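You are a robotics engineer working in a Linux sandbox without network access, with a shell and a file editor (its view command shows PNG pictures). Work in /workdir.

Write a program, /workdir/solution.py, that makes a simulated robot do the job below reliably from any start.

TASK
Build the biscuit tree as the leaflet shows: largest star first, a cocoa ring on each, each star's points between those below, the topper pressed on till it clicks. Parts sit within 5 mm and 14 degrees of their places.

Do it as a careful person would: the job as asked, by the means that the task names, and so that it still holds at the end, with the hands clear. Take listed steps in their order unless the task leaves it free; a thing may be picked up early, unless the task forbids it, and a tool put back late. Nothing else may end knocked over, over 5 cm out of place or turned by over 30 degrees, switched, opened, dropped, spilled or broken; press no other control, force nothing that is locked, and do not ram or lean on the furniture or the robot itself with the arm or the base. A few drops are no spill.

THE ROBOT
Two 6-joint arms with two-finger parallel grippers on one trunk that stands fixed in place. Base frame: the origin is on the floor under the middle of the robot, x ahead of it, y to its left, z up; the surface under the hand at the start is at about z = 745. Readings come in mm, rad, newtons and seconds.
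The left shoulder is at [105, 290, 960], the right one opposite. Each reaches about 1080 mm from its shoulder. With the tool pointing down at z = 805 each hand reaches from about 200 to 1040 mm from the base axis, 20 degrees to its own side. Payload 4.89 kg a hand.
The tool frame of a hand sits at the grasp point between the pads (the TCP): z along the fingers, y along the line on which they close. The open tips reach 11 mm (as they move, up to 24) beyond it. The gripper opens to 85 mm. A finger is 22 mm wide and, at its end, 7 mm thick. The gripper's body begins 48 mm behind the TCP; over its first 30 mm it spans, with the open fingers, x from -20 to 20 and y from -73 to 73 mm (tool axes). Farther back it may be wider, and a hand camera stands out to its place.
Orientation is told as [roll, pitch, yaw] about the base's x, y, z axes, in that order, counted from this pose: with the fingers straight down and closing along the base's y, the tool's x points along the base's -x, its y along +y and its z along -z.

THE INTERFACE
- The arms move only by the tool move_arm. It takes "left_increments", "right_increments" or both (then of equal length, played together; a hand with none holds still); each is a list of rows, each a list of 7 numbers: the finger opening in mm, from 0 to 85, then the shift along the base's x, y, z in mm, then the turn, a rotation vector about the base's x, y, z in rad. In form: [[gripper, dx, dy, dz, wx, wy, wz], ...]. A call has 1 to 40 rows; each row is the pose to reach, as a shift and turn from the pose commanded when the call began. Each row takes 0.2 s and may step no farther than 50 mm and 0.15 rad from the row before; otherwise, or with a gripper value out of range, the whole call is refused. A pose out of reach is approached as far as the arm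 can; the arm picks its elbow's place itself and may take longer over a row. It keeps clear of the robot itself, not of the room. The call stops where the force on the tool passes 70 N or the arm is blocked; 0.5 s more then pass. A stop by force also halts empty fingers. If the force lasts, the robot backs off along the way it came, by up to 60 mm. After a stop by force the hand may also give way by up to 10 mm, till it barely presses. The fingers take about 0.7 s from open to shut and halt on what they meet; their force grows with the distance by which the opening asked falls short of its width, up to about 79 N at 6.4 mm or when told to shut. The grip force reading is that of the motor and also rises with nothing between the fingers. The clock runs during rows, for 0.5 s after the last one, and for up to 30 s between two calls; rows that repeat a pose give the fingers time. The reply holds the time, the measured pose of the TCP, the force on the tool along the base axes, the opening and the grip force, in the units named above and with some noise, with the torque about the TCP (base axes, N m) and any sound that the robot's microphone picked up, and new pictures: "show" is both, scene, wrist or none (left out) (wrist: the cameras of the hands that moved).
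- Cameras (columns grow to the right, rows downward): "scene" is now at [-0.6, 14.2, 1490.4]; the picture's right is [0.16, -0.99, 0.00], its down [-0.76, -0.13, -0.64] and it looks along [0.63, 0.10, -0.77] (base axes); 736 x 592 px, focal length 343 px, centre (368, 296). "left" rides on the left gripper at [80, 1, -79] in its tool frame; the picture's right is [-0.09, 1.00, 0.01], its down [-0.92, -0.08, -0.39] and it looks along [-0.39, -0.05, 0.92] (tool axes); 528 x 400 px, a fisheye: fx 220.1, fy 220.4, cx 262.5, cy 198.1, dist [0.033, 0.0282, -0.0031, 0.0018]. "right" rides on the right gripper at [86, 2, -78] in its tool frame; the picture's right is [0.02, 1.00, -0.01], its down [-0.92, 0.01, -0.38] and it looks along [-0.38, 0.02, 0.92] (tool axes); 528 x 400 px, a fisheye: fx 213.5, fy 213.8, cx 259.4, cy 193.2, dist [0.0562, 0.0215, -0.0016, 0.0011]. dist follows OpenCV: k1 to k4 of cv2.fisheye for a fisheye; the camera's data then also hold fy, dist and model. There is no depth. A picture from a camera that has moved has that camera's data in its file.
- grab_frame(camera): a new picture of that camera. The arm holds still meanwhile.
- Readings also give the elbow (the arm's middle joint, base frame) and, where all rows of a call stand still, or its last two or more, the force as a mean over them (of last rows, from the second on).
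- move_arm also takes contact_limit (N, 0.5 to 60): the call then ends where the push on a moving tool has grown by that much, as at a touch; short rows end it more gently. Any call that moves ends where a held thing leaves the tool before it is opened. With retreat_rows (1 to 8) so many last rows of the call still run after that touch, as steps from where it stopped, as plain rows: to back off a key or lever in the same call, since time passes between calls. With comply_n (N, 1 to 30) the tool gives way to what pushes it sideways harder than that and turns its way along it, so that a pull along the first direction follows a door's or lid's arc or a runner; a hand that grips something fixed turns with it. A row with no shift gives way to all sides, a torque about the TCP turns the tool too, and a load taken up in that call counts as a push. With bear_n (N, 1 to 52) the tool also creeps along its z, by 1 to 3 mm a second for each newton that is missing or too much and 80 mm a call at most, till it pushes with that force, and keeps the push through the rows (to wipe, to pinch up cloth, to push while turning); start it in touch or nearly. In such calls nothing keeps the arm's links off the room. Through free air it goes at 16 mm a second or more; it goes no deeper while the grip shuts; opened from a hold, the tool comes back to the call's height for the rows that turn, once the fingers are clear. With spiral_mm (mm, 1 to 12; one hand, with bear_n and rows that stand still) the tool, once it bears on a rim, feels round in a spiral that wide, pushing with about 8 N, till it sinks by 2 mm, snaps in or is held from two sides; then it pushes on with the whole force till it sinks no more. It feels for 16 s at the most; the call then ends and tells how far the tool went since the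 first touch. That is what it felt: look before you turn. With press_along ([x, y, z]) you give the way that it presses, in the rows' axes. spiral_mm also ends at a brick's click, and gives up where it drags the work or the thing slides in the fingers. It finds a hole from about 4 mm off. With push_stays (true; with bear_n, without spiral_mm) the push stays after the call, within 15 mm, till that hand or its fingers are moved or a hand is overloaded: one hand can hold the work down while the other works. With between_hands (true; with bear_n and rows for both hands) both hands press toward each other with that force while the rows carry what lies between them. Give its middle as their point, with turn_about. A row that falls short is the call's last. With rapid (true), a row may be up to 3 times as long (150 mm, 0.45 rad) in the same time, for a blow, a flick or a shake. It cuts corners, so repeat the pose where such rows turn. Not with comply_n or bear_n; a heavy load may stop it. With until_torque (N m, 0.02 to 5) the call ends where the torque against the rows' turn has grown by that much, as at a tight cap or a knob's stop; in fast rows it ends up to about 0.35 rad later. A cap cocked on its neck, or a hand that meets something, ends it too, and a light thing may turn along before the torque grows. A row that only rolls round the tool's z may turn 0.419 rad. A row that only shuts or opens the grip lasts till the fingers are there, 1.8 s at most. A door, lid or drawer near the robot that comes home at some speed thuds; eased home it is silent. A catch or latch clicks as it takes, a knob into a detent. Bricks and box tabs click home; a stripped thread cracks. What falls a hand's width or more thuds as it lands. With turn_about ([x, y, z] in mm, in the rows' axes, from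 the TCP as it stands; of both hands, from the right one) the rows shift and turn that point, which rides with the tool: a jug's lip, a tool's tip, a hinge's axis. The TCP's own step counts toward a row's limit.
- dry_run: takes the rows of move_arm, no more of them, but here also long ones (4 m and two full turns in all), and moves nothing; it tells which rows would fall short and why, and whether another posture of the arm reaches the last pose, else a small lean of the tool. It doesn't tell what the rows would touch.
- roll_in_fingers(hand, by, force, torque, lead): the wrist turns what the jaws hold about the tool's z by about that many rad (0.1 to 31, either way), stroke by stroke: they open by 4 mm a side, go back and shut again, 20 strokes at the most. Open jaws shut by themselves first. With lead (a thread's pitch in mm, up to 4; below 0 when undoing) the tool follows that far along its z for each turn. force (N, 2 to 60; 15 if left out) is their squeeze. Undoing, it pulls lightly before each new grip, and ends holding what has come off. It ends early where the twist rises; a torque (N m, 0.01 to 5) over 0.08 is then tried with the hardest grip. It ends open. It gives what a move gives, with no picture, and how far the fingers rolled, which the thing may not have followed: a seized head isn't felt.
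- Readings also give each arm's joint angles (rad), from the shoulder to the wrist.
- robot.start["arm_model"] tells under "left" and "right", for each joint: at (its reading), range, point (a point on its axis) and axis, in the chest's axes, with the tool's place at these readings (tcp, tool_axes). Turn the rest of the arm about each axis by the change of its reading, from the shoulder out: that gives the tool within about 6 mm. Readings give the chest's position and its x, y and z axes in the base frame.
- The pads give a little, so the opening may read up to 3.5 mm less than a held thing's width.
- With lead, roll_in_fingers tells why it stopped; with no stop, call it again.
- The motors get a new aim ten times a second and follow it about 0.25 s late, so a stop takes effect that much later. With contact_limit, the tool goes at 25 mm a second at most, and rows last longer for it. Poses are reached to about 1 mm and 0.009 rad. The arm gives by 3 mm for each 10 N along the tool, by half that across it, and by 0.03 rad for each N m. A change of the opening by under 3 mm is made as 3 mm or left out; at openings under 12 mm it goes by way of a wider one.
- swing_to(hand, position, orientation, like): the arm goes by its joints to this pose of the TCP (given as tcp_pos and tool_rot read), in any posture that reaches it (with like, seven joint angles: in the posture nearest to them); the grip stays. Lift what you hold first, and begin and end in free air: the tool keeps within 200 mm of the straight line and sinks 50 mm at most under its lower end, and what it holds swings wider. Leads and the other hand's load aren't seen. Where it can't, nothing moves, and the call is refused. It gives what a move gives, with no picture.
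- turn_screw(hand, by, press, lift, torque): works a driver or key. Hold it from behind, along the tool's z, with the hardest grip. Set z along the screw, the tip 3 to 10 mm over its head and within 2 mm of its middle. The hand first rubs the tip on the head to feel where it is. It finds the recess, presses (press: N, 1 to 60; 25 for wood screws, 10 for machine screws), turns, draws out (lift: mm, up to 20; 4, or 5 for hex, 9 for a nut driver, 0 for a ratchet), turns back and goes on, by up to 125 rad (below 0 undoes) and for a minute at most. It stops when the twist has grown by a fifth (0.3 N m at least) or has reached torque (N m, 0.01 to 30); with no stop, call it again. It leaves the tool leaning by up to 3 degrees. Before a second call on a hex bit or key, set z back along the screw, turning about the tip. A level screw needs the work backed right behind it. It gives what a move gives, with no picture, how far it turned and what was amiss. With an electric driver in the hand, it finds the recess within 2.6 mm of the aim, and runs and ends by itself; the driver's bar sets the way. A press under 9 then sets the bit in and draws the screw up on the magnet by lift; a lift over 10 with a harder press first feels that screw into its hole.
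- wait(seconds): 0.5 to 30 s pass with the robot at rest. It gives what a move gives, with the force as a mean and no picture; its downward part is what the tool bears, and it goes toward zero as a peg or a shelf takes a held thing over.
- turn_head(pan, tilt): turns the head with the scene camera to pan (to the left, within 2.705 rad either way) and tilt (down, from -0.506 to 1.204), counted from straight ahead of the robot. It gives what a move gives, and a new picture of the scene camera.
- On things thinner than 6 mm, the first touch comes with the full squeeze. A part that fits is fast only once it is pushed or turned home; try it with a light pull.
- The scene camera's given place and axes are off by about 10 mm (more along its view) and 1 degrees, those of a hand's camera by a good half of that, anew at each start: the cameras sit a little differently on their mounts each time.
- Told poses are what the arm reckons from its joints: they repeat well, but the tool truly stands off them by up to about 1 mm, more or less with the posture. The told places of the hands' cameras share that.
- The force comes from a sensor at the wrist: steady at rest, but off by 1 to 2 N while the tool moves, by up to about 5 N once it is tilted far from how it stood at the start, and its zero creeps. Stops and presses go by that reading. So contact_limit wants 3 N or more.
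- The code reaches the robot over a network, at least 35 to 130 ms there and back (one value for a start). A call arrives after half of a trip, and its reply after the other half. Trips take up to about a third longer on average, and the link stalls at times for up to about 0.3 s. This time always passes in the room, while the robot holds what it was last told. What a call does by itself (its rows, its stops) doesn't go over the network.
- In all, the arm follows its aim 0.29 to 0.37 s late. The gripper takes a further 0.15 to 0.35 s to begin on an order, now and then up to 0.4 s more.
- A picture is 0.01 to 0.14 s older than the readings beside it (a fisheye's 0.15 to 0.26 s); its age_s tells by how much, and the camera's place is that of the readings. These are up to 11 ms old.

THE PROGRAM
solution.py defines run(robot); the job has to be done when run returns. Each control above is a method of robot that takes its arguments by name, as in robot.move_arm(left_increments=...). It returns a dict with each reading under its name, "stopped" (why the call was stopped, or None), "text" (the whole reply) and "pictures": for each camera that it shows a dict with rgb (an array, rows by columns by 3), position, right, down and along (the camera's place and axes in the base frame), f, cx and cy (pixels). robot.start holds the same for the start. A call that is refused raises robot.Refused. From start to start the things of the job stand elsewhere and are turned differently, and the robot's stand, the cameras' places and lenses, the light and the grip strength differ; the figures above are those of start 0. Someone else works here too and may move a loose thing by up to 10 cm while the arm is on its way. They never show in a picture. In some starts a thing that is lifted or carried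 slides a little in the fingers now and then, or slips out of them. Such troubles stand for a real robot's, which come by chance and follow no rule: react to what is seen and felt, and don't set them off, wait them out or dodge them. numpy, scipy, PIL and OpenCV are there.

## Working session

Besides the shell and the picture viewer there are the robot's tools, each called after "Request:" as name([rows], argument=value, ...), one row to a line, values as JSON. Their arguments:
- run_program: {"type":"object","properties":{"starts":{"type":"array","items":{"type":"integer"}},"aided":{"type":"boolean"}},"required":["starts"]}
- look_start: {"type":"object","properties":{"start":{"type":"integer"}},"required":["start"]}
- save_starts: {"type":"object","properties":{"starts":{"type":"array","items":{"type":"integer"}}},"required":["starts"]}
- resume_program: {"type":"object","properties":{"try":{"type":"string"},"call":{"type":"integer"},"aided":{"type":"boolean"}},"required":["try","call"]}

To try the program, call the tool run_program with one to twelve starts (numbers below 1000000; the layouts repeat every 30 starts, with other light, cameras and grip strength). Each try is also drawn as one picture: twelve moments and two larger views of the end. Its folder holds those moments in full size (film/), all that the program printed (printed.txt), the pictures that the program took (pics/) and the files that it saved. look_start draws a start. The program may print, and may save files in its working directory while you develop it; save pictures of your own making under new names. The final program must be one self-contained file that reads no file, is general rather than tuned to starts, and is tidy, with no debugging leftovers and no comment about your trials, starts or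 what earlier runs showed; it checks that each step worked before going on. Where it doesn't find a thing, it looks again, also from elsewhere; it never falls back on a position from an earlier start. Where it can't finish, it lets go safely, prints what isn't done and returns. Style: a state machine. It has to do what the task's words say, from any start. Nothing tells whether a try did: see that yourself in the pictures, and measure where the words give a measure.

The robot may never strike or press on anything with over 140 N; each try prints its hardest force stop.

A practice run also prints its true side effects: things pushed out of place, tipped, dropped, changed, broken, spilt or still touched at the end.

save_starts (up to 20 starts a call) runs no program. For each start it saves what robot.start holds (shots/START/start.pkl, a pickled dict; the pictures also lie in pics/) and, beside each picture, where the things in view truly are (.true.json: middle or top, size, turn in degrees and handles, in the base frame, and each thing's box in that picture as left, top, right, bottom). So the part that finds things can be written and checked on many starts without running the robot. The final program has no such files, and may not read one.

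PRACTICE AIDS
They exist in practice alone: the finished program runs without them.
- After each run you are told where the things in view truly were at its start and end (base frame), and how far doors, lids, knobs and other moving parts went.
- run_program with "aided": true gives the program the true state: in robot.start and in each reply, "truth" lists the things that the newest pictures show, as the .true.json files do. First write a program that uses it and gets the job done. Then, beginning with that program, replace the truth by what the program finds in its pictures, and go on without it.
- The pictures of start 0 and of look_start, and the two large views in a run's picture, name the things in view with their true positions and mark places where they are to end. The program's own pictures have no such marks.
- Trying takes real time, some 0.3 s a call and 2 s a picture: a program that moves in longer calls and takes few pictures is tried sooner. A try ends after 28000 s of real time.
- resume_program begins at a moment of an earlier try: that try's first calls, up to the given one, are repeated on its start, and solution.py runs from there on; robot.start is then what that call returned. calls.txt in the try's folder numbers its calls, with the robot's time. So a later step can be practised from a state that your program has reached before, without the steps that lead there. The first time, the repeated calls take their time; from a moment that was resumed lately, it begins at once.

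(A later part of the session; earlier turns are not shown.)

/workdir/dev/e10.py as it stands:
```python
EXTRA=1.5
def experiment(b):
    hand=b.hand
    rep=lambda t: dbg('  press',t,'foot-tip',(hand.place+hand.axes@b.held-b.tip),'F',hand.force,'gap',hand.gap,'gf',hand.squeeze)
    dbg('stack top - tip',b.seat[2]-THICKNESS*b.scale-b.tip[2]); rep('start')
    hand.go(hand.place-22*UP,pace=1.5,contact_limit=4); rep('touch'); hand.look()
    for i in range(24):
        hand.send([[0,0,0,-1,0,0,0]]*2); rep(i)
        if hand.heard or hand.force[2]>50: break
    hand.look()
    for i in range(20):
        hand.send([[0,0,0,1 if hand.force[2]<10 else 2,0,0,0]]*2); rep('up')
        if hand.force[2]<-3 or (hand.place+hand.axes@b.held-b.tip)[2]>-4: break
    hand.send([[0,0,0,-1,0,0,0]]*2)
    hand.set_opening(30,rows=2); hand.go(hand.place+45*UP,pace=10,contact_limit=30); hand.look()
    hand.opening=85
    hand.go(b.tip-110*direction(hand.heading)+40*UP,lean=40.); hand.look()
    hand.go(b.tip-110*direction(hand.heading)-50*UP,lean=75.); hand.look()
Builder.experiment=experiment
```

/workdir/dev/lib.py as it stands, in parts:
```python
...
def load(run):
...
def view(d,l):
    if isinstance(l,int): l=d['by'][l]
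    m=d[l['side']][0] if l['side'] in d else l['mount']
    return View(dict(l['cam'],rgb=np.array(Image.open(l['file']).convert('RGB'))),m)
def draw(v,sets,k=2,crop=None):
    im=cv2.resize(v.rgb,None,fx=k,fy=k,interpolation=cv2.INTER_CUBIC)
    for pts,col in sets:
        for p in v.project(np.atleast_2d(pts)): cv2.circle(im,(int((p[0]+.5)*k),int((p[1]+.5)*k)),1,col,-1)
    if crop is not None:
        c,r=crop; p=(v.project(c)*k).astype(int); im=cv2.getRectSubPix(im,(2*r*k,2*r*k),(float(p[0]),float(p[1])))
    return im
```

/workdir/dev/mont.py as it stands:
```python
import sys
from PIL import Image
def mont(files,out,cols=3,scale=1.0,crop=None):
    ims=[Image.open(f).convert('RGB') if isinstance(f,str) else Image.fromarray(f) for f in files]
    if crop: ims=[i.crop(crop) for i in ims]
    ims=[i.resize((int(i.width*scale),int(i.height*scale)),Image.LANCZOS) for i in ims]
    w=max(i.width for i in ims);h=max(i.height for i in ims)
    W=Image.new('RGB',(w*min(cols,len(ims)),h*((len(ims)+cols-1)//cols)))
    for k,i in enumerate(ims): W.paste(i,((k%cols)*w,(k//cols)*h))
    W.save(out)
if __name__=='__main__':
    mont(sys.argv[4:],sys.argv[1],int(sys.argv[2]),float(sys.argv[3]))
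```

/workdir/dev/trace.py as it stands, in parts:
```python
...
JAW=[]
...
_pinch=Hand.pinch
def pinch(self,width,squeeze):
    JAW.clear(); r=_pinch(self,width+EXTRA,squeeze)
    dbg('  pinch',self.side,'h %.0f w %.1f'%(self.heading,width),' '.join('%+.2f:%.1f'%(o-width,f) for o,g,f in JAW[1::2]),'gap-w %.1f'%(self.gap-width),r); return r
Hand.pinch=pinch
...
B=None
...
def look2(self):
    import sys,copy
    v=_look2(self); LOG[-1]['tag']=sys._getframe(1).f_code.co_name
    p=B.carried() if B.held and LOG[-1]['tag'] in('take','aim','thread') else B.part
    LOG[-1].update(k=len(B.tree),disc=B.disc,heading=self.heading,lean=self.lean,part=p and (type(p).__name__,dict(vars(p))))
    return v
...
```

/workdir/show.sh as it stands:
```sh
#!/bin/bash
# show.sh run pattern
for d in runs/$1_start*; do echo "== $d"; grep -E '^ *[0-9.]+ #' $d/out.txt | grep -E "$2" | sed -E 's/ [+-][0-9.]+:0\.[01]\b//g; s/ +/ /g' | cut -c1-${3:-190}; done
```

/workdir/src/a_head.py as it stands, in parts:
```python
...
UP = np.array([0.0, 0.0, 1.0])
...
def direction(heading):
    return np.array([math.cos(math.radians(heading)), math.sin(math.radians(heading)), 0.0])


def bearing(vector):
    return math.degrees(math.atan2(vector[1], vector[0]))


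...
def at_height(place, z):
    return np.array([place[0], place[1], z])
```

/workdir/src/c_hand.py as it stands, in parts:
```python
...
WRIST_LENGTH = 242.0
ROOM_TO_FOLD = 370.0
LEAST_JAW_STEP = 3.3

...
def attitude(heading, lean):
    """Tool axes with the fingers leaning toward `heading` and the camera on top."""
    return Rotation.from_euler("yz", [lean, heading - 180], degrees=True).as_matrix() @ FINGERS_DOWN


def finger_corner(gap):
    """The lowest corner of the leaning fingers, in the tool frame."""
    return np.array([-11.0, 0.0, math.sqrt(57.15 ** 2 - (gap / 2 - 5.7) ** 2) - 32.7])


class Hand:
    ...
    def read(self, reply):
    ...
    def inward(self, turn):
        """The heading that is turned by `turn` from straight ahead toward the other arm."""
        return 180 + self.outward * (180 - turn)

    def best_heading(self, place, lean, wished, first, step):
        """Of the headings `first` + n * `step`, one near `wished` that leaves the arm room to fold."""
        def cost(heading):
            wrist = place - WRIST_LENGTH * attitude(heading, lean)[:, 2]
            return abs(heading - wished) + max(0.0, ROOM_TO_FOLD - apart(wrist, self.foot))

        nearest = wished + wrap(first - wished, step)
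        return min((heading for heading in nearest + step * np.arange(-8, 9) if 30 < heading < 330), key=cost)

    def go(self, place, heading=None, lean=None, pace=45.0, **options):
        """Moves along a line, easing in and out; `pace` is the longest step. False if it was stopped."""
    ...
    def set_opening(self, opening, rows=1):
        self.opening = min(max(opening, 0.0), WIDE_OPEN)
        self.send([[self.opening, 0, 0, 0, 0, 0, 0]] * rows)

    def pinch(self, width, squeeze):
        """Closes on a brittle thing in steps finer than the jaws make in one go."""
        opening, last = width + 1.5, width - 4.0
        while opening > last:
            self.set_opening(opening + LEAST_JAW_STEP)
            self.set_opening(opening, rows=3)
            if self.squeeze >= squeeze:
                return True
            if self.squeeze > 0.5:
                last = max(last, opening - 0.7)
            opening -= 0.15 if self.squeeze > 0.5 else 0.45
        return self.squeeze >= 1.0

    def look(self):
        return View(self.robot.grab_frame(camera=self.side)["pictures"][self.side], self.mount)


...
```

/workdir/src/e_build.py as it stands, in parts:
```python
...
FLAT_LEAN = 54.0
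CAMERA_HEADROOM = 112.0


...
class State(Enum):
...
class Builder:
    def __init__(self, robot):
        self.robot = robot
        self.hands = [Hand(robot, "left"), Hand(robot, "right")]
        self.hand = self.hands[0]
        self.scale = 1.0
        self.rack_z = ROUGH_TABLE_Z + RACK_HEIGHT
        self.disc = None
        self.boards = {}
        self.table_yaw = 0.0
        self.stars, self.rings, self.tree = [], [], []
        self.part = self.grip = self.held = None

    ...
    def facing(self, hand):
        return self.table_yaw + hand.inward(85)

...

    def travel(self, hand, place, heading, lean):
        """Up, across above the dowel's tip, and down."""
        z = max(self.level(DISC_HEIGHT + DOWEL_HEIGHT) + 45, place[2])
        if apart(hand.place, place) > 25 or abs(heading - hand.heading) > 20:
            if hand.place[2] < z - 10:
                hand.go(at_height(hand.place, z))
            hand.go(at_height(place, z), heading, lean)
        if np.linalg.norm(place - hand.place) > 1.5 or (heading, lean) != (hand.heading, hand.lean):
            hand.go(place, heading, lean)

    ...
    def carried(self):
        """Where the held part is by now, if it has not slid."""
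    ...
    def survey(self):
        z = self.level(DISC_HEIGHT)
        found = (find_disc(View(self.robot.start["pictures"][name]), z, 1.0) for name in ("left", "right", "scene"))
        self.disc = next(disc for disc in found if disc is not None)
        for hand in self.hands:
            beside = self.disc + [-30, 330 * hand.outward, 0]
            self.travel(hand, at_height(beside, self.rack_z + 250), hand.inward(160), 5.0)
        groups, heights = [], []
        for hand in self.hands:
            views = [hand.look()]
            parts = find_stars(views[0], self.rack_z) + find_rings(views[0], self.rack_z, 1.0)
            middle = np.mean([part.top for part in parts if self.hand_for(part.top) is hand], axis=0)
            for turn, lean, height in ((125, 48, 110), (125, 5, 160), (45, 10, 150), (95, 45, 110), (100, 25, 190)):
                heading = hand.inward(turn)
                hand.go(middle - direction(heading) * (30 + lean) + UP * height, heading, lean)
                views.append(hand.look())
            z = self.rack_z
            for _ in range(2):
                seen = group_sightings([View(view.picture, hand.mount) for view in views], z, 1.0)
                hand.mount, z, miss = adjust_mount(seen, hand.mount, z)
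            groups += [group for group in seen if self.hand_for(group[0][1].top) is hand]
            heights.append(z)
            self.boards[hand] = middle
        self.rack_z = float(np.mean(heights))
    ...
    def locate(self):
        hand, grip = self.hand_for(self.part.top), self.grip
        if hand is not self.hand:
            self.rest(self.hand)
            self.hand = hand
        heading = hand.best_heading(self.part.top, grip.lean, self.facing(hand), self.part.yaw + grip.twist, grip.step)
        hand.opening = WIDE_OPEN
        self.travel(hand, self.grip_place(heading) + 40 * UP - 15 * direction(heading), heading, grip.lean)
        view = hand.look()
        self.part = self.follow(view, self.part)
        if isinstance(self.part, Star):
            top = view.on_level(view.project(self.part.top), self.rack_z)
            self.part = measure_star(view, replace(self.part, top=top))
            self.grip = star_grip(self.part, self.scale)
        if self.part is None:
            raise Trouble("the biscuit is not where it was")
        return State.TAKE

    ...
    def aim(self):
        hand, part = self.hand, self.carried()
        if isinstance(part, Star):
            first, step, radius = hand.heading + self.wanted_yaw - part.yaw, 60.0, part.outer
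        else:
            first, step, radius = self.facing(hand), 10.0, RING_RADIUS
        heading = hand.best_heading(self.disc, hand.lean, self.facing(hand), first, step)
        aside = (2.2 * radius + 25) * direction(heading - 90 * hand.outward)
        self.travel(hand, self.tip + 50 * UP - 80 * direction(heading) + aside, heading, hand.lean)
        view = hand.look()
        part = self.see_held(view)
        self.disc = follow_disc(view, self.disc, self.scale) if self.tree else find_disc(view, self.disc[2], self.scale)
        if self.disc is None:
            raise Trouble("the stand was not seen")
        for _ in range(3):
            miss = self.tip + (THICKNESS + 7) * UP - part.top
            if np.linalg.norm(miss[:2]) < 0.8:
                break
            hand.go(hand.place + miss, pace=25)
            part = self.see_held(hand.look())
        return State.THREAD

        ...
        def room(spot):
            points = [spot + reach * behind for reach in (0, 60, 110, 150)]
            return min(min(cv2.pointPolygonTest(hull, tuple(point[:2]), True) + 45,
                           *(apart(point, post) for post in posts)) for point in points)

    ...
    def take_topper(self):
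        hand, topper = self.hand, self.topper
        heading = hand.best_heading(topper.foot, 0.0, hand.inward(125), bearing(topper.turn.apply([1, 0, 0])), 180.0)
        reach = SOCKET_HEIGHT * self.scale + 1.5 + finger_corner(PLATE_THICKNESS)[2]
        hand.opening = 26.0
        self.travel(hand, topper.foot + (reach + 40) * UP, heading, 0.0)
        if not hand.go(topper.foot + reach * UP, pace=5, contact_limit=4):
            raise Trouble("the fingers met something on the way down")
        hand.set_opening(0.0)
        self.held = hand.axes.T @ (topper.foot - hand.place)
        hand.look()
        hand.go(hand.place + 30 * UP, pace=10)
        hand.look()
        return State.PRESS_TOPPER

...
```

```bash
cd /workdir && ./show.sh 013 'pinch|held' 120 | sed -E 's/TRUE.*//' | awk '/pinch/{printf "\n%s ", $0} /held/{printf " gf%s", $NF} /==/{printf "\n%s", $0}' | cut -c1-200; echo; grep -h "^---" runs/010_start*/out.txt | sed -E 's/\([+-][0-9.]+\)//g' | awk '{printf "%s %s:", $2,$3; for(i=5;i<=NF;i++){split($i,a,"[:/]"); if(a[3]>0.3||$(i+1)=="CRASH") printf " %.2f/%s/%s",a[1],a[2],a[3]; if($i=="CRASH") printf " X"}; print ""}' | cut -c1-220
```

```text
== runs/013_start0
 99.6 #52 pinch left h 302 w 53.6 +3.00:0.2 -0.15:1.9 -0.30:0.9 -0.45:1.0 -0.60:4.6 gap-w 0.0 True  gf4.8 gf4.4 gf5.0 gf5.3
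 163.5 #89 pinch left h 254 w 25.4 +3.00:0.3 -0.60:1.7 gap-w -0.7 True  gf2.7 gf1.8 gf1.8 gf2.2
 230.7 #130 pinch left h 294 w 50.2 -0.60:3.6 -0.75:1.1 -0.90:0.5 gap-w 0.0 False 
== runs/013_start2
 104.1 #56 pinch left h 285 w 56.3 -1.05:1.5 -1.20:0.3 -1.65:2.0 gap-w -0.4 True  gf2.4 gf2.2 gf3.1 gf2.4
 176.2 #99 pinch right h 84 w 26.5 +3.00:0.2 +0.30:0.2 -0.60:0.2 -1.50:2.6 gap-w -0.5 True  gf2.3 gf3.1 gf3.1 gf2.6
 242.3 #140 pinch right h 107 w 52.5 +1.20:0.2 -0.60:0.8 -0.75:0.4 -1.20:2.5 gap-w -0.5 True  gf3.0 gf2.9 gf2.2 gf3.1
 311.6 #182 pinch left h 256 w 26.5 +2.10:0.2 -0.60:1.3 -1.20:3.0 gap-w -0.5 True  gf2.7 gf2.6 gf3.2 gf2.6
== runs/013_start8
 108.7 #58 pinch left h 262 w 54.9 -0.60:0.4 -1.05:0.3 -1.50:3.2 -1.65:3.5 -1.80:3.9 -1.95:4.5 gap-w -0.4 True  gf4.5 gf4.0 gf4.0 gf4.1
 177.7 #98 pinch right h 122 w 26.0 -1.05:2.2 gap-w -0.8 True  gf1.5 gf2.3 gf2.1 gf1.9
 251.5 #142 pinch left h 269 w 51.3 -1.05:1.7 -1.65:2.8 gap-w -0.5 True  gf2.9 gf3.5 gf3.3 gf3.5 gf3.5
 325.3 #187 pinch left h 248 w 26.0 +2.55:0.2 -1.05:1.3 -1.20:0.2 -1.65:3.2 gap-w -0.8 True  gf3.4 gf3.4 gf3.4 gf2.6
 389.6 #225 pinch right h 74 w 46.8 +0.75:0.2 +0.30:0.7 +0.15:0.5 gap-w 0.5 False 

0 tips: 52.89/54.0/3.4 52.74/54.0/4.9 52.59/54.0/4.9 52.44/54.0/5.4 52.29/54.0/5.5 52.14/54.0/5.6 51.99/54.0/5.2 51.84/54.0/6.9 51.69/54.0/8.6 51.54/54.0/13.1 51.39/54.0/11.5 51.24/54.0/12.9 51.09/54.0/12.7 50.94/54.0/13
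7 ring: 23.96/24.4/2.4 23.81/24.4/0.7 23.66/24.4/4.8 23.51/24.4/0.7 23.36/24.4/4.4 23.21/24.4/6.1 23.06/24.4/5.1 22.91/24.4/5.8 22.76/22.8/0.1 X
5 ring: 23.96/24.4/2.0 23.81/24.4/0.5 23.66/24.4/4.0 23.51/24.4/1.0 23.36/24.4/4.4 23.21/24.4/5.5 23.06/24.4/5.3 22.91/24.4/5.9 22.76/21.6/0.1 X
3 ring: 23.96/24.4/1.4 23.81/24.4/0.6 23.66/24.4/4.4 23.51/24.4/1.0 23.36/24.4/4.5 23.21/24.4/5.3 23.06/24.4/5.6 22.91/24.4/5.2 22.76/24.4/7.3 22.61/24.4/7.0 22.46/24.4/10.9 22.31/24.4/10.7 22.16/24.4/11.7 22.01/24.4/10.
9 ring: 23.96/24.4/1.3 23.81/24.4/0.4 23.66/24.4/3.8 23.36/24.4/4.5 23.21/24.4/5.2 23.06/24.4/5.5 22.91/24.4/4.8 22.76/24.4/6.7 22.61/24.4/9.3 22.46/24.4/11.5 22.31/24.4/11.4 22.16/24.4/11.5 22.01/24.4/11.2 21.86/24.4/11
11 ring: 23.46/24.4/4.1 23.31/24.4/5.0 23.16/24.4/5.5 23.01/24.4/6.1 22.86/24.4/5.7 22.71/24.4/6.6 X
13 ring: 23.96/24.4/1.5 23.81/24.4/0.5 23.66/24.4/4.3 23.51/24.4/0.7 23.36/24.4/4.5 23.21/24.4/5.1 23.06/24.4/5.3 22.91/24.4/5.4 22.76/24.4/6.5 22.61/24.4/11.8 22.46/24.4/12.1 22.31/24.4/11.3 22.16/24.4/10.6 22.01/24.4/1
12 tips: 31.37/31.6/1.1 31.07/31.6/0.4 30.92/31.6/4.1 30.77/31.6/4.9 30.62/31.6/5.0 30.47/31.6/5.3 30.32/31.6/5.0 30.17/31.6/5.0 30.02/31.6/7.2 29.87/31.6/7.4 29.72/31.6/11.4 29.57/31.6/11.2 29.42/31.6/14.2 29.27/31.6/10
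14 tips: 27.90/28.4/1.7 27.75/28.4/0.4 27.60/28.4/4.2 27.45/28.4/1.6 27.30/28.4/4.2 27.15/28.4/5.2 27.00/28.4/5.7 26.85/28.4/5.6 26.70/28.4/7.2 X
0 tips: 56.70/56.5/0.4 56.40/56.5/0.5 55.80/56.5/4.6 55.65/56.5/2.4 55.50/56.5/6.2 55.35/56.5/2.5 55.20/56.5/7.1 55.05/56.5/7.7 54.90/56.5/8.1 54.75/56.5/8.8 54.60/56.5/9.0 54.45/56.5/9.1 54.30/56.5/9.3 54.15/52.7/0.0 X
7 ring: 26.14/26.0/0.5 25.39/26.0/0.4 25.24/25.6/3.6 25.09/25.6/1.0 24.79/25.6/6.7 24.64/25.6/1.4 24.49/25.6/7.1 24.34/25.6/9.0 24.19/25.6/9.6 24.04/25.6/9.2 23.89/25.6/9.2 23.74/25.6/9.3 23.59/22.1/0.2 X
5 ring: 25.14/25.6/1.1 24.99/25.6/1.3 24.69/25.6/7.4 24.54/25.6/8.7 24.39/25.6/8.4 24.24/25.6/9.0 24.09/25.6/9.0 23.94/25.6/8.7 23.79/25.6/8.6 23.64/22.1/0.3 X
3 ring: 25.14/25.6/2.0 24.84/25.6/6.9 24.69/25.6/7.9 24.54/25.6/2.6 24.39/25.6/7.2 24.24/25.6/8.7 24.09/25.6/9.3 23.94/25.6/9.5 23.79/25.6/9.8 23.64/25.6/11.6 X
9 ring: 25.14/25.6/3.9 24.84/25.6/6.4 24.69/25.6/2.2 24.54/25.6/6.6 24.39/25.6/9.1 24.24/25.6/9.3 24.09/25.6/8.4 23.94/25.6/9.0 23.79/25.6/9.0 23.64/25.6/11.7 X
11 ring: 25.14/25.6/2.6 24.99/25.6/1.0 24.84/25.6/6.7 24.69/25.6/1.5 24.54/25.6/6.9 24.39/25.6/8.8 24.24/25.6/9.3 24.09/25.6/8.9 23.94/25.6/8.9 23.79/25.6/8.8 23.64/25.6/11.5 X
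13 ring: 25.14/25.6/3.3 24.99/25.6/0.8 24.84/25.6/7.1 24.69/25.6/1.9 24.54/25.6/6.6 24.39/25.6/7.9 24.24/25.6/9.1 24.09/25.6/9.0 23.94/25.6/9.6 23.79/25.6/9.7 23.64/25.6/11.1 X
12 tips: 33.52/33.2/0.7 33.07/33.2/0.7 32.62/33.2/5.3 32.47/33.2/2.5 32.32/33.2/5.9 32.17/33.2/7.7 32.02/33.2/9.2 31.87/33.2/9.3 31.72/33.2/9.1 31.57/33.2/8.8 31.42/33.2/8.9 31.27/33.2/9.3 31.12/33.2/11.8 X
14 tips: 29.56/29.6/0.5 29.11/29.6/0.4 28.96/29.6/5.5 28.81/29.6/1.0 28.66/29.6/6.9 28.51/29.6/9.4 28.36/29.6/8.1 28.21/29.6/8.8 28.06/29.6/9.2 27.91/29.6/8.7 27.76/29.6/9.4 27.61/29.6/11.9 X
```

```bash
cd /workdir && python3 - <<'E'
import re
p='src/c_hand.py'; s=open(p).read()
a=s.index('    def best_heading'); b=s.index('    def go(')
s=s[:a]+'''    def strain(self, place, heading, lean):
        """How far a pose is beyond what the arm can fold to and what its last joint can turn to."""
        spoke = wrist_place(place, heading, lean) - self.foot
        reach = max(math.hypot(*spoke[:2]), WRIST_OFFSET)
        spin = heading - bearing(spoke) - self.outward * math.degrees(math.asin(WRIST_OFFSET / reach))
        return max(0.0, ROOM_TO_FOLD - reach) + 20 * max(0.0, abs(spin - 180) - 160)

'''+s[b:]
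a=s.index('    def pinch'); b=s.index('    def look(')
s=s[:a]+'''    def pinch(self, width, squeeze):
        """Closes on a brittle thing, in steps finer than the jaws make in one go. False if nothing is there."""
        opening = width + 0.7
        while opening > width - 5:
            self.set_opening(opening + LEAST_JAW_STEP)
            self.set_opening(opening, rows=3)
            if self.squeeze >= squeeze or self.gap - opening > SAFE_BITE - 0.05:
                return True
            opening = max(self.gap - SAFE_BITE, opening - 0.7)
        return False

'''+s[b:]
s=s.replace('LEAST_JAW_STEP = 3.3','LEAST_JAW_STEP = 4.5\nSAFE_BITE = 1.3').replace('ROOM_TO_FOLD = 370.0','WRIST_OFFSET = 127.0\nROOM_TO_FOLD = 370.0')
s=s.replace('''def finger_corner(gap):''','''def wrist_place(place, heading, lean):
    return place - WRIST_LENGTH * attitude(heading, lean)[:, 2]


def finger_corner(gap):''')
open(p,'w').write(s)
p='src/e_build.py'; s=open(p).read()
s=s.replace('''    def travel(self''','''    def past_wall(self, place, heading, lean):
        """How much too near a pose brings the arm to the wall at the table's left end."""
        return max(0.0, (wrist_place(place, heading, lean) - self.middle) @ direction(self.table_yaw + 90) - ROOM_ON_LEFT)

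    def best_heading(self, hand, place, lean, first, step):
        """Of the headings `first` + n * `step`, one that faces the stand and leaves the arm room."""
        def cost(heading):
            pose = (place - 20 * direction(heading), heading, lean)
            return abs(heading - self.facing(hand)) + hand.strain(*pose) + 3 * self.past_wall(*pose)

        return min(np.arange(first % step, 360, step), key=cost)

    def travel(self''')
s=s.replace('CAMERA_HEADROOM = 112.0','CAMERA_HEADROOM = 112.0\nROOM_ON_LEFT = 480.0')
s=s.replace('hand.best_heading(self.part.top, grip.lean, self.facing(hand), self.part.yaw','self.best_heading(hand, self.part.top, grip.lean, self.part.yaw')
s=s.replace('hand.best_heading(self.disc, hand.lean, self.facing(hand), first, step)','self.best_heading(hand, self.disc, hand.lean, first, step)')
s=s.replace('hand.best_heading(topper.foot, 0.0, hand.inward(125), bearing','self.best_heading(hand, topper.foot, 0.0, bearing')
s=s.replace("self.disc = next(disc","self.disc = self.middle = next(disc").replace("        self.disc = None\n","        self.disc = self.middle = None\n")
s=s.replace('''                hand.go(middle - direction(heading) * (30 + lean) + UP * height, heading, lean)
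''','''                place = middle - direction(heading) * (30 + lean) + UP * height
                hand.go(place - [0, self.past_wall(place, heading, lean), 0], heading, lean)
''')
open(p,'w').write(s)
p='dev/trace.py'; s=open(p).read()
s=s.replace("'%+.2f:%.1f'%(o-width,f)","'%+.2f/%+.1f:%.1f'%(o-width,g-width,f)").replace("in JAW[1::2])","in JAW[1::2][-3:])")
s=s.replace("p=B.carried() if B.held and","p=B.carried() if isinstance(B.held,tuple) and")
open(p,'w').write(s)
open('dev/e11.py','w').write('''
Builder.choose=lambda b: (b.tree.extend([None]*18),State.FIND_TOPPER)[1]
''')
E
sed -i "s/sed -E 's\/ \[+-\]\[0-9.\]+:0\\\\.\[01\]\\\\b\/\/g; /sed -E '/" show.sh; cat show.sh; ./mk.sh dev/hook.py dev/trace.py dev/e10.py dev/e11.py
```

```text
#!/bin/bash
# show.sh run pattern
for d in runs/$1_start*; do echo "== $d"; grep -E '^ *[0-9.]+ #' $d/out.txt | grep -E "$2" | sed -E 's/ +/ /g' | cut -c1-${3:-190}; done
1063 solution.py
```

Request:
run_program(starts=[0,2,4,8], aided=true)

```text
start 0: the program ran to its end; ended at 161 s after 103 calls; force stops 0; side effects: tree topper broken; picture: runs/014_start0/film.png
truly, at the start (base frame, mm): iced star biscuit middle [623.0, 549.0, 787.0], turned -12.0 degrees; cocoa ring biscuit middle [398.0, 566.0, 787.0], turned -83.0 degrees; iced star biscuit middle [513.0, 402.0, 787.0], turned 41.0 degrees; cocoa ring biscuit middle [405.0, 505.0, 787.0], turned -83.0 degrees; iced star biscuit middle [673.0, -102.0, 787.0], turned 55.0 degrees; cocoa ring biscuit middle [412.0, 443.0, 787.0], turned -83.0 degrees; iced star biscuit middle [644.0, 408.0, 787.0], turned -22.0 degrees; cocoa ring biscuit middle [424.0, 339.0, 787.0], turned -83.0 degrees; iced star biscuit middle [494.0, 548.0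, 787.0], turned -111.0 degrees; cocoa ring biscuit middle [456.0, -111.0, 787.0], turned -78.0 degrees; iced star biscuit middle [576.0, -209.0, 787.0], turned -179.0 degrees; cocoa ring biscuit middle [468.0, -168.0, 787.0], turned -78.0 degrees; iced star biscuit middle [552.0, -108.0, 787.0], turned -165.0 degrees; cocoa ring biscuit middle [479.0, -224.0, 787.0], turned -78.0 degrees; iced star biscuit middle [699.0, -209.0, 787.0], turned 83.0 degrees; cocoa ring biscuit middle [491.0, -281.0, 787.0], turned -78.0 degrees
truly, at the end (base frame, mm): iced star biscuit middle [623.0, 549.0, 787.0], turned -12.0 degrees; cocoa ring biscuit middle [398.0, 566.0, 787.0], turned -83.0 degrees; iced star biscuit middle [513.0, 402.0, 787.0], turned 41.0 degrees; cocoa ring biscuit middle [405.0, 505.0, 787.0], turned -83.0 degrees; iced star biscuit middle [673.0, -102.0, 787.0], turned 55.0 degrees; cocoa ring biscuit middle [412.0, 443.0, 787.0], turned -83.0 degrees; iced star biscuit middle [644.0, 408.0, 787.0], turned -22.0 degrees; cocoa ring biscuit middle [424.0, 339.0, 787.0], turned -83.0 degrees; iced star biscuit middle [494.0, 548.0, 787.0], turned -111.0 degrees; cocoa ring biscuit middle [456.0, -111.0, 787.0], turned -78.0 degrees; iced star biscuit middle [576.0, -209.0, 787.0], turned -179.0 degrees; cocoa ring biscuit middle [468.0, -168.0, 787.0], turned -78.0 degrees; iced star biscuit middle [552.0, -108.0, 787.0], turned -165.0 degrees; cocoa ring biscuit middle [479.0, -225.0, 787.0], turned -78.0 degrees; iced star biscuit middle [699.0, -209.0, 787.0], turned 83.0 degrees; cocoa ring biscuit middle [491.0, -281.0, 787.0], turned -78.0 degrees

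start 2: the program ran to its end; ended at 203 s after 109 calls; force stops 0; side effects: tree topper broken; picture: runs/014_start2/film.png
truly, at the start (base frame, mm): iced star biscuit middle [538.0, 336.0, 798.0], turned -29.0 degrees; cocoa ring biscuit middle [412.0, 504.0, 798.0], turned 155.0 degrees; iced star biscuit middle [746.0, -143.0, 798.0], turned 154.0 degrees; cocoa ring biscuit middle [421.0, 440.0, 798.0], turned -82.0 degrees; iced star biscuit middle [649.0, 494.0, 798.0], turned -35.0 degrees; cocoa ring biscuit middle [431.0, 375.0, 798.0], turned -82.0 degrees; iced star biscuit middle [676.0, 346.0, 798.0], turned -2.0 degrees; cocoa ring biscuit middle [447.0, 267.0, 798.0], turned -82.0 degrees; iced star biscuit middle [655.0, -264.0, 798.0], turned 5.0 degrees; cocoa ring biscuit middle [520.0, -172.0, 798.0], turned -73.0 degrees; iced star biscuit middle [513.0, 489.0, 798.0], turned -11.0 degrees; cocoa ring biscuit middle [538.0, -230.0, 798.0], turned -73.0 degrees; iced star biscuit middle [621.0, -160.0, 798.0], turned -7.0 degrees; cocoa ring biscuit middle [555.0, -289.0, 798.0], turned -4.0 degrees; iced star biscuit middle [784.0, -252.0, 798.0], turned -21.0 degrees; cocoa ring biscuit middle [573.0, -347.0, 798.0], turned -73.0 degrees
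truly, at the end (base frame, mm): iced star biscuit middle [538.0, 336.0, 798.0], turned -29.0 degrees; cocoa ring biscuit middle [412.0, 504.0, 798.0], turned 155.0 degrees; iced star biscuit middle [747.0, -141.0, 798.0], turned 151.0 degrees; cocoa ring biscuit middle [421.0, 440.0, 798.0], turned -82.0 degrees; iced star biscuit middle [649.0, 494.0, 798.0], turned -35.0 degrees; cocoa ring biscuit middle [431.0, 375.0, 798.0], turned -82.0 degrees; iced star biscuit middle [676.0, 346.0, 798.0], turned -2.0 degrees; cocoa ring biscuit middle [447.0, 267.0, 798.0], turned -82.0 degrees; iced star biscuit middle [655.0, -264.0, 798.0], turned 5.0 degrees; cocoa ring biscuit middle [520.0, -172.0, 798.0], turned -73.0 degrees; iced star biscuit middle [513.0, 489.0, 798.0], turned -11.0 degrees; cocoa ring biscuit middle [538.0, -230.0, 798.0], turned -73.0 degrees; iced star biscuit middle [621.0, -160.0, 798.0], turned -7.0 degrees; cocoa ring biscuit middle [555.0, -289.0, 798.0], turned -4.0 degrees; iced star biscuit middle [784.0, -252.0, 798.0], turned -21.0 degrees; cocoa ring biscuit middle [573.0, -347.0, 798.0], turned -73.0 degrees

start 4: the program ran to its end; ended at 183 s after 105 calls; force stops 0; side effects: tree topper broken; tree topper was dropped, not set down; picture: runs/014_start4/film.png
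truly, at the start (base frame, mm): iced star biscuit middle [516.0, 198.0, 797.0], turned 31.0 degrees; cocoa ring biscuit middle [408.0, 371.0, 797.0], turned -87.0 degrees; iced star biscuit middle [636.0, 341.0, 797.0], turned -114.0 degrees; cocoa ring biscuit middle [412.0, 308.0, 797.0], turned -87.0 degrees; iced star biscuit middle [681.0, -171.0, 797.0], turned -64.0 degrees; cocoa ring biscuit middle [416.0, 245.0, 797.0], turned -87.0 degrees; iced star biscuit middle [569.0, -267.0, 797.0], turned 2.0 degrees; cocoa ring biscuit middle [422.0, 138.0, 797.0], turned -87.0 degrees; iced star biscuit middle [650.0, 196.0, 797.0], turned -49.0 degrees; cocoa ring biscuit middle [460.0, -151.0, 797.0], turned 115.0 degrees; iced star biscuit middle [505.0, 348.0, 797.0], turned 95.0 degrees; cocoa ring biscuit middle [465.0, -210.0, 797.0], turned -86.0 degrees; iced star biscuit middle [558.0, -161.0, 797.0], turned 140.0 degrees; cocoa ring biscuit middle [469.0, -269.0, 797.0], turned -86.0 degrees; iced star biscuit middle [694.0, -282.0, 797.0], turned 129.0 degrees; cocoa ring biscuit middle [473.0, -328.0, 797.0], turned -86.0 degrees
truly, at the end (base frame, mm): iced star biscuit middle [516.0, 198.0, 797.0], turned 31.0 degrees; cocoa ring biscuit middle [408.0, 371.0, 797.0], turned -87.0 degrees; iced star biscuit middle [636.0, 341.0, 797.0], turned -114.0 degrees; cocoa ring biscuit middle [412.0, 308.0, 797.0], turned -87.0 degrees; iced star biscuit middle [681.0, -171.0, 797.0], turned -68.0 degrees; cocoa ring biscuit middle [416.0, 245.0, 797.0], turned -87.0 degrees; iced star biscuit middle [569.0, -267.0, 797.0], turned 2.0 degrees; cocoa ring biscuit middle [422.0, 138.0, 797.0], turned -87.0 degrees; iced star biscuit middle [650.0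, 196.0, 797.0], turned -49.0 degrees; cocoa ring biscuit middle [460.0, -151.0, 797.0], turned 115.0 degrees; iced star biscuit middle [505.0, 348.0, 797.0], turned 95.0 degrees; cocoa ring biscuit middle [465.0, -210.0, 797.0], turned -86.0 degrees; iced star biscuit middle [558.0, -161.0, 797.0], turned 140.0 degrees; cocoa ring biscuit middle [469.0, -269.0, 797.0], turned -86.0 degrees; iced star biscuit middle [694.0, -282.0, 797.0], turned 129.0 degrees; cocoa ring biscuit middle [473.0, -328.0, 797.0], turned -86.0 degrees

start 8: the program ran to its end; ended at 191 s after 107 calls; force stops 0; side effects: none; picture: runs/014_start8/film.png
truly, at the start (base frame, mm): iced star biscuit middle [416.0, 381.0, 781.0], turned 9.0 degrees; cocoa ring biscuit middle [318.0, 558.0, 781.0], turned -89.0 degrees; iced star biscuit middle [543.0, 517.0, 781.0], turned -105.0 degrees; cocoa ring biscuit middle [318.0, 495.0, 781.0], turned -89.0 degrees; iced star biscuit middle [600.0, -47.0, 781.0], turned -58.0 degrees; cocoa ring biscuit middle [319.0, 433.0, 781.0], turned -89.0 degrees; iced star biscuit middle [549.0, 373.0, 781.0], turned -128.0 degrees; cocoa ring biscuit middle [320.0, 327.0, 781.0], turned -89.0 degrees; iced star biscuit middle [412.0, 530.0, 781.0], turned -52.0 degrees; cocoa ring biscuit middle [380.0, -48.0, 781.0], turned -80.0 degrees; iced star biscuit middle [499.0, -152.0, 781.0], turned -31.0 degrees; cocoa ring biscuit middle [390.0, -106.0, 781.0], turned -80.0 degrees; iced star biscuit middle [478.0, -48.0, 781.0], turned -10.0 degrees; cocoa ring biscuit middle [400.0, -164.0, 781.0], turned -80.0 degrees; iced star biscuit middle [623.0, -155.0, 781.0], turned -3.0 degrees; cocoa ring biscuit middle [410.0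, -222.0, 781.0], turned -80.0 degrees
truly, at the end (base frame, mm): iced star biscuit middle [416.0, 381.0, 781.0], turned 9.0 degrees; cocoa ring biscuit middle [318.0, 558.0, 781.0], turned -89.0 degrees; iced star biscuit middle [543.0, 517.0, 781.0], turned -105.0 degrees; cocoa ring biscuit middle [318.0, 495.0, 781.0], turned -89.0 degrees; iced star biscuit middle [597.0, -49.0, 782.0], turned -59.0 degrees; cocoa ring biscuit middle [319.0, 433.0, 781.0], turned -89.0 degrees; iced star biscuit middle [549.0, 373.0, 781.0], turned -128.0 degrees; cocoa ring biscuit middle [320.0, 327.0, 781.0], turned -89.0 degrees; iced star biscuit middle [412.0, 530.0, 781.0], turned -52.0 degrees; cocoa ring biscuit middle [380.0, -48.0, 781.0], turned -80.0 degrees; iced star biscuit middle [499.0, -152.0, 781.0], turned -31.0 degrees; cocoa ring biscuit middle [390.0, -106.0, 781.0], turned -80.0 degrees; iced star biscuit middle [478.0, -48.0, 781.0], turned -10.0 degrees; cocoa ring biscuit middle [400.0, -164.0, 781.0], turned -80.0 degrees; iced star biscuit middle [623.0, -155.0, 781.0], turned -3.0 degrees; cocoa ring biscuit middle [410.0, -222.0, 781.0], turned -80.0 degrees
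```

```bash
cd /workdir && ./show.sh 014 'topper|!!|error|Trace|start|touch|stack' 170; for k in 0 8; do echo; grep press runs/014_start$k/out.txt | sed -E 's/.*press (\w+) foot-tip \[ *(\S+) +(\S+) +(\S+) *\] F (.*) gap (.*) gf (.*)/\1 z\4 \5 \6 \7;/' | tr -s ' ' | tr '\n' ' '; done; cat runs/014_start0/printed.txt | head
```

```text
== runs/014_start0
 67.4 #33 topper (array([ 576.63, -297.63, 0.99]), array([-0., 0., 1.]))
 89.0 #46 stack top - tip -12.2
 89.0 #46 press start foot-tip [-0.36 -0.29 6.56] F [-0.6 -1. 1. ] gap 3.4 gf 74.1
 94.4 #47 press touch foot-tip [ -0.47 -0.31 -15.34] F [-0.4 0.3 0.3] gap 3.4 gf 74.3
 148.0 #95 !! move_arm None ['heard: thud']
 151.1 #96 go error right [0. 0. 2.6] [ 0. 0.5 -0.4]
 153.9 #98 go error right [-0.25 0.05 1.8 ] [1.9 0.3 0.1]
 156.5 #100 go error right [ 0.45 -0.35 1.7 ] [ 4.1 0.1 -0.6]
== runs/014_start2
 71.0 #36 topper (array([ 693.53, -324.01, 15.72]), array([-0.05, -0.97, -0.24]))
 86.6 #40 !! move_arm stopped in row 32 (right hand): the force on the tool changed by as much as was asked; the commanded pose now lies on the row's line, as far along a
 86.6 #40 go error right [0.08 0.39 6.24] [-1.1 1.9 0.8]
 108.0 #47 !! move_arm stopped in row 10 (right hand): the force on the tool changed by as much as was asked; the commanded pose now lies on the row's line, as far along 
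 108.0 #47 go error right [ 0.25 -0.35 8.64] [-0.4 2.1 1.4]
 129.5 #58 topper (array([ 707.98, -192.49, 2.74]), array([-0.07, -0.03, 1. ]))
 154.9 #71 stack top - tip -12.8
 154.9 #71 press start foot-tip [0.07 0.27 6.08] F [ 0. 0.1 -0.4] gap 6.5 gf 33.3
 157.8 #72 !! move_arm stopped in row 11 (right hand): the force on the tool changed by as much as was asked; the commanded pose now lies on the row's line, as far along 
 157.8 #72 go error right [-0.3 -0.4 15.7] [-0.8 0.6 0. ]
 157.8 #72 press touch foot-tip [-0.23 -0.13 -0.22] F [-0.8 0.6 0. ] gap 6.5 gf 32.8
 192.6 #102 go error right [ 0.1 0.2 -22.8] [ 0.1 0.3 -1. ]
== runs/014_start4
 67.5 #34 topper (array([ 600.14, -393.17, 14.63]), array([-0.19, 0.95, -0.23]))
 78.2 #36 !! move_arm stopped in row 33 (right hand): the force on the tool changed by as much as was asked; the commanded pose now lies on the row's line, as far along a
 78.2 #36 go error right [0.32 0.15 5.49] [-0.8 0.8 1.5]
 94.0 #43 !! move_arm stopped in row 11 (right hand): the force on the tool changed by as much as was asked; the commanded pose now lies on the row's line, as far along a
 94.0 #43 go error right [-0.02 -0.27 7.25] [ 1.2 -0.1 -0.8]
 109.5 #54 topper (array([ 628.33, -202.88, -0.3 ]), array([-0.01, 0.01, 1. ]))
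 135.0 #67 stack top - tip -12.41
 135.0 #67 press start foot-tip [-0.21 -0.24 6.4 ] F [ 0.2 -0.2 0. ] gap 3.6 gf 87.3
 137.7 #68 !! move_arm stopped in row 11 (right hand): the force on the tool changed by as much as was asked; the commanded pose now lies on the row's line, as far along 
 137.7 #68 go error right [-0.6 -0.2 15.2] [-0.1 -0.7 1.6]
 137.7 #68 press touch foot-tip [-0.81 -0.44 -0.4 ] F [-0.1 -0.7 1.6] gap 3.6 gf 87.0
 173.1 #98 !! move_arm None ['heard: thud']
 173.1 #98 go error right [ 0. -0.3 -22.8] [-0.1 0.3 -0.1]
== runs/014_start8
 68.1 #33 topper (array([ 494.82, -277.82, 13.65]), array([ 0.17, 0.96, -0.21]))
 83.5 #37 !! move_arm stopped in row 33 (right hand): the force on the tool changed by as much as was asked; the commanded pose now lies on the row's line, as far along a
 83.5 #37 go error right [0.3 0.03 5.26] [-1. 0.8 0.2]
 100.0 #44 !! move_arm stopped in row 12 (right hand): the force on the tool changed by as much as was asked; the commanded pose now lies on the row's line, as far along 
 100.0 #44 go error right [ 0.07 -0.08 6.37] [ 0.8 -2.1 0.2]
 115.6 #55 topper (array([553.67, -86.64, 0.41]), array([-0.01, 0.01, 1. ]))
 141.4 #68 stack top - tip -12.42
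 141.4 #68 press start foot-tip [-0.38 0.11 6.09] F [-0.4 -1.3 -0.6] gap 6.4 gf 42.7
 144.8 #69 !! move_arm stopped in row 13 (right hand): the force on the tool changed by as much as was asked; the commanded pose now lies on the row's line, as far along 
 144.8 #69 go error right [ 0.3 0.5 11.9] [-0.1 -0.6 0.5]
 144.8 #69 press touch foot-tip [ 0.13 0.72 -4.01] F [-0.1 -0.6 0.5] gap 6.4 gf 42.6
 165.7 #88 !! move_arm None ['heard: snap']
 180.4 #100 go error right [ 0. -0.5 -9. ] [-0.5 -0.5 -0.4]

start z6.56 [-0.6 -1. 1. ] 3.4 74.1; touch z-15.34 [-0.4 0.3 0.3] 3.4 74.3; 0 z-16.24 [-0.3 0.2 0.5] 3.4 74.2; 1 z-17.34 [-0.1 0.1 0.1] 3.4 74.4; 2 z-18.44 [0.2 0.2 0.1] 3.4 74.2; 3 z-19.34 [0.1 0. 0.2] 3.4 74.1; 4 z-19.44 [-0.8 -0.6 3.4] 3.4 74.3; 5 z-19.44 [-0.8 -0.7 4.8] 3.4 74.1; 6 z-19.44 [-2.7 -1.6 7. ] 3.4 74.7; 7 z-19.54 [-0.8 -1.4 8.6] 3.4 74.3; 8 z-19.54 [-1.2 -1.8 10.6] 3.4 74.1; 9 z-19.54 [-1.4 -1.9 12.4] 3.4 74.8; 10 z-19.54 [-1.6 -2.3 14.1] 3.4 73.8; 11 z-19.54 [-2. -2.7 16.1] 3.4 74.5; 12 z-19.64 [-2.4 -3.1 18. ] 3.4 74.4; 13 z-19.64 [-2.5 -3.5 20. ] 3.4 74.0; 14 z-19.64 [-3. -4.1 22. ] 3.4 74.2; 15 z-19.64 [-3.3 -4.4 23.8] 3.4 74.0; 16 z-19.64 [-3.6 -4.6 25.7] 3.4 74.3; 17 z-19.74 [-4. -4.7 27.6] 3.4 74.5; 18 z-19.74 [-4.5 -5.4 29.6] 3.4 74.6; 19 z-19.74 [-4.5 -5.5 31.5] 3.4 73.9; 20 z-19.74 [-4.8 -5.8 33.3] 3.4 74.1; 21 z-19.73 [-5.1 -6.2 35.5] 3.4 74.4; 22 z-19.73 [-5.5 -6.7 37.4] 3.4 74.1; 23 z-19.83 [-5.8 -6.9 39.2] 3.4 73.9; up z-19.73 [-5.1 -6.2 35.7] 3.4 73.9; up z-19.74 [-4.5 -5.5 31.7] 3.4 73.7; up z-19.74 [-3.9 -5. 28. ] 3.4 74.1; up z-19.64 [-3.1 -4.1 24. ] 3.4 74.2; up z-19.64 [-2.7 -3.2 20. ] 3.4 74.1; up z-19.54 [-2. -2.8 16.3] 3.4 74.9; up z-19.54 [-1.3 -1.7 12.4] 3.4 74.3; up z-19.54 [-0.8 -1.1 8.6] 3.4 74.0; up z-19.44 [-0.5 -1. 7. ] 3.4 74.3;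 up z-19.44 [-0.2 -0.3 5.1] 3.4 74.6; up z-19.44 [-0.2 -0.4 3.1] 3.4 74.3; up z-19.34 [ 0.1 -0.2 0.4] 3.4 74.0; up z-18.14 [-0.2 0. -0.1] 3.4 74.0; up z-17.54 [-0.2 0.5 0. ] 3.4 74.4; up z-16.34 [-0.1 0.2 0. ] 3.4 74.2; up z-15.44 [ 0. 0.1 -0.4] 3.4 73.9; up z-14.44 [ 0.1 0. -0.4] 3.4 73.9; up z-13.24 [ 0.3 0.2 -0.6] 3.4 74.0; up z-12.34 [-0.1 0.1 -0.8] 3.4 74.2; up z-11.24 [ 0.2 0.3 -0.4] 3.4 74.6; 
start z6.09 [-0.4 -1.3 -0.6] 6.4 42.7; touch z-4.01 [-0.1 -0.6 0.5] 6.4 42.6; 0 z-4. [1.9 0.2 2.4] 6.4 42.4; 1 z-4.1 [0.2 1.9 4.9] 6.4 42.0; 2 z-4.1 [ 0.1 -0.7 6.3] 6.4 42.9; 3 z-7.1 [-0.9 1.6 -0.6] 6.4 42.2; 4 z-8.71 [-0.2 -0.1 0.4] 6.4 42.5; 5 z-10.11 [ 0.1 -0.4 -0.1] 6.4 41.8; 6 z-11.11 [ 0.1 -0.4 -0.6] 6.4 42.8; 7 z-12.11 [ 0.1 -0.7 -0.7] 6.4 42.4; 8 z-12.51 [-0.3 -0.4 1.3] 6.4 42.8; 9 z-12.61 [-0.2 -0.6 2.5] 6.4 42.4; 10 z-12.61 [-0.5 -0.7 4.1] 6.4 42.2; 11 z-12.81 [-0.7 -0.9 6. ] 6.4 42.7; 12 z-12.81 [-0.9 -1. 8. ] 6.4 42.0; 13 z-12.81 [-1.2 -1.5 10. ] 6.4 42.1; 14 z-12.91 [-1.5 -1.9 12.1] 6.4 42.5; 15 z-12.9 [-2.1 -0.5 13.6] 6.4 42.3; 16 z-13. [-2.3 -2.1 15.8] 6.4 41.9; 17 z-13.6 [-1.8 -1.7 16.3] 6.4 42.6; up z-13.6 [-1.7 1. 11.8] 6.4 42.6; up z-13.6 [-1.4 1.3 8. ] 6.4 42.3; up z-13.6 [-1.2 1.6 6. ] 6.4 42.0; up z-13.6 [-1. 1.9 4.1] 6.4 42.1; up z-13.6 [-0.5 2.6 2.1] 6.4 42.2; up z-13.61 [-0.2 0.4 -0.2] 6.4 41.6; up z-13.71 [-0.6 0.3 -2.8] 6.4 42.9; up z-13.71 [-0.1 0. -5.9] 6.4 42.5; 
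```

View /workdir/runs/014_start8/film.png

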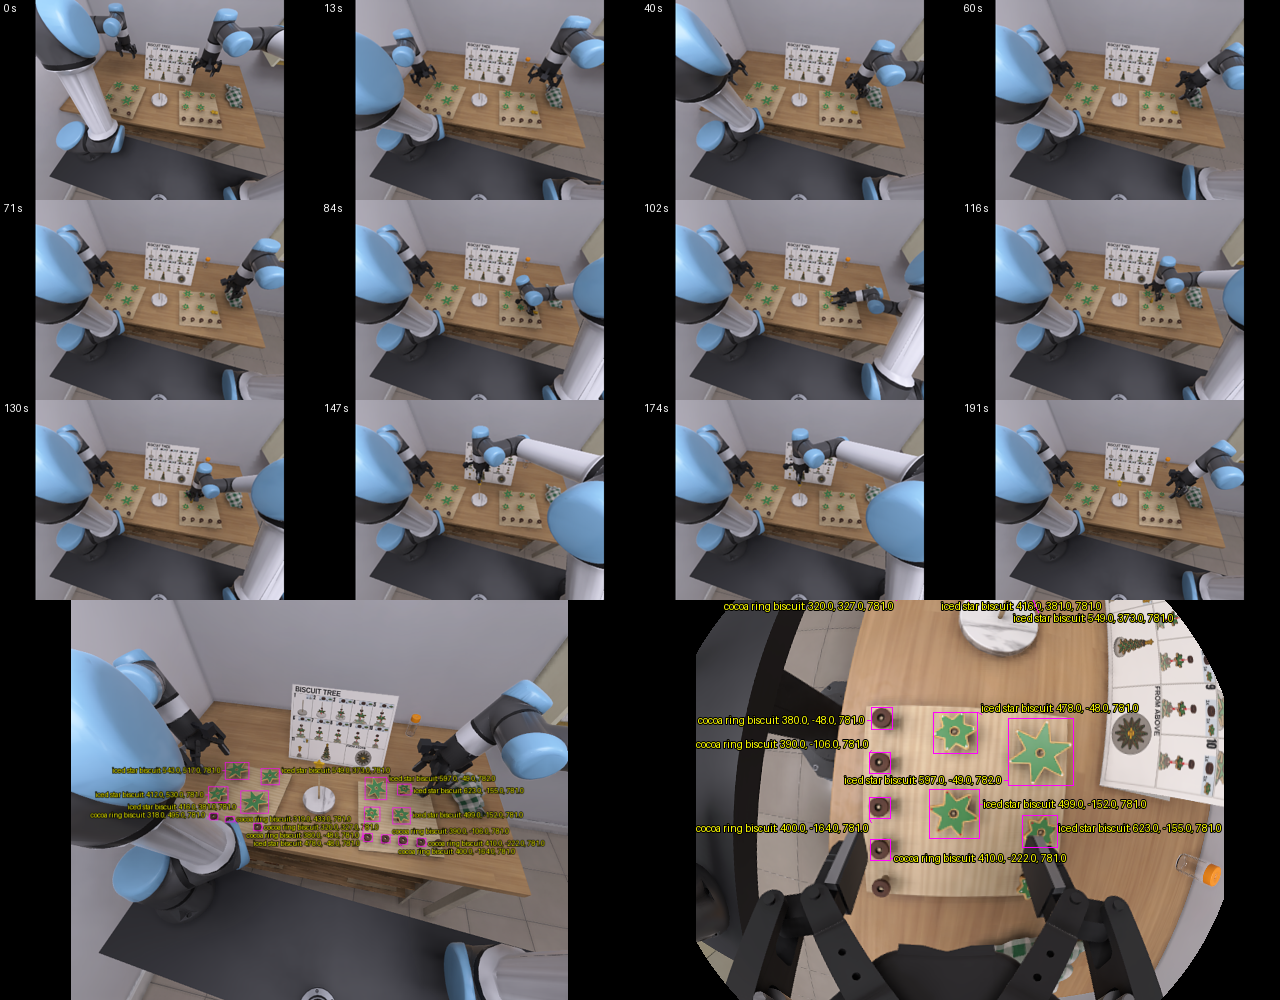

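```bash
cd /workdir && for k in 2 4; do echo; grep press runs/014_start$k/out.txt | grep -v ' up ' | sed -E 's/.*press (\w+) foot-tip \[ *(\S+) +(\S+) +(\S+) *\] F (.*) gap (.*) gf (.*)/z\4 \5 \6;/' | tr -s ' ' | tr '\n' ' '; done; cat > dev/t9.py <<'E'
exec(open('/workdir/dev/lib.py').read())
ims=[]
for s in (0,2,4,8):
    d=load(f'014_start{s}')
    L=[l for l in d['log'] if l['tag'] in('take_topper','press_topper','experiment')]
    for l in [L[i] for i in (1,3,4,5,6,8)]:
        v=view(d,l); c=l['place']+l['axes'][:,2]*25 if l is not L[8] else at_height(l['disc'],l['disc'][2]+175)
        ims.append(draw(v,[],2,(c,65)))
mont(ims,'v/m.png',6)
E
python3 dev/t9.py
```

```text
z6.08 [ 0. 0.1 -0.4] 6.5; z-0.22 [-0.8 0.6 0. ] 6.5; z-0.22 [-0.5 0.4 2.1] 6.5; z-0.32 [-0.7 0.2 4. ] 6.5; z-0.42 [-0.9 -0.1 5.8] 6.5; z-0.42 [-1.1 -2.1 8. ] 6.5; z-0.42 [-1.7 -2.1 10.1] 6.5; z-0.42 [-1.8 -2.7 12. ] 6.5; z-0.52 [-1.9 -2.7 13.9] 6.5; z-0.52 [-2.5 -3.2 15.9] 6.5; z-0.52 [-2.3 -3.1 17.7] 6.5; z-0.52 [-2.9 -3.2 19.7] 6.5; z-0.52 [-3.3 -3.7 21.2] 6.5; z-0.52 [-3.4 -3.7 23.2] 6.5; z-0.52 [-3.5 -2. 24.8] 6.5; z-0.52 [-3.9 -3.9 27. ] 6.5; z-0.52 [-4. -4.3 28.8] 6.5; z-0.53 [-4.4 -2.9 30.5] 6.5; z-0.52 [-4.7 -4.2 32.4] 6.5; z-0.53 [-4.6 -2.8 34.2] 6.5; z-0.52 [-5. -4.6 36.2] 6.5; z-0.53 [-5.2 -3.2 37.9] 6.5; z-0.62 [-5.2 -4.7 39.8] 6.5; z-0.63 [-5.6 -3.5 41.6] 6.5; z-0.63 [-5.6 -3.3 41.1] 6.5; z-0.63 [-5.8 -3.4 43.4] 6.5; 
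z6.4 [ 0.2 -0.2 0. ] 3.6; z-0.4 [-0.1 -0.7 1.6] 3.6; z-0.4 [ 0.4 -0.7 3.3] 3.6; z-0.4 [ 0.1 -1. 5.3] 3.6; z-0.4 [-2.5 -1.3 7.7] 3.6; z-0.4 [-1. -1.3 9.1] 3.6; z-0.4 [-1. -1.5 11.3] 3.6; z-0.4 [-1.1 -1.8 13.2] 3.6; z-0.4 [-3.5 -2. 15.6] 3.6; z-0.4 [-2.3 -2.2 17.3] 3.6; z-0.4 [-2.1 -2.1 19.2] 3.6; z-0.4 [-2.6 -2.5 21.2] 3.6; z-0.4 [-4.6 -3. 23.7] 3.6; z-0.4 [-3.4 -2.9 25.3] 3.6; z-0.4 [-3.3 -3.2 27.1] 3.6; z-0.4 [-3.6 -3.2 29.1] 3.6; z-0.4 [-6. -3.6 31.6] 3.6; z-0.5 [-4.8 -3.6 33.2] 3.6; z-0.5 [-4.6 -3.7 35. ] 3.6; z-0.5 [-4.6 -4. 37. ] 3.6; z-0.5 [-5. -4.1 38.8] 3.6; z-0.5 [-7.2 -4.7 41.5] 3.6; z-0.5 [-5.9 -4.8 43.2] 3.6; z-0.5 [-5.9 -4.7 44.8] 3.6; z-0.5 [-6. -4.8 46.7] 3.6; z-0.5 [-6.3 -4.9 48.7] 3.6; 
```

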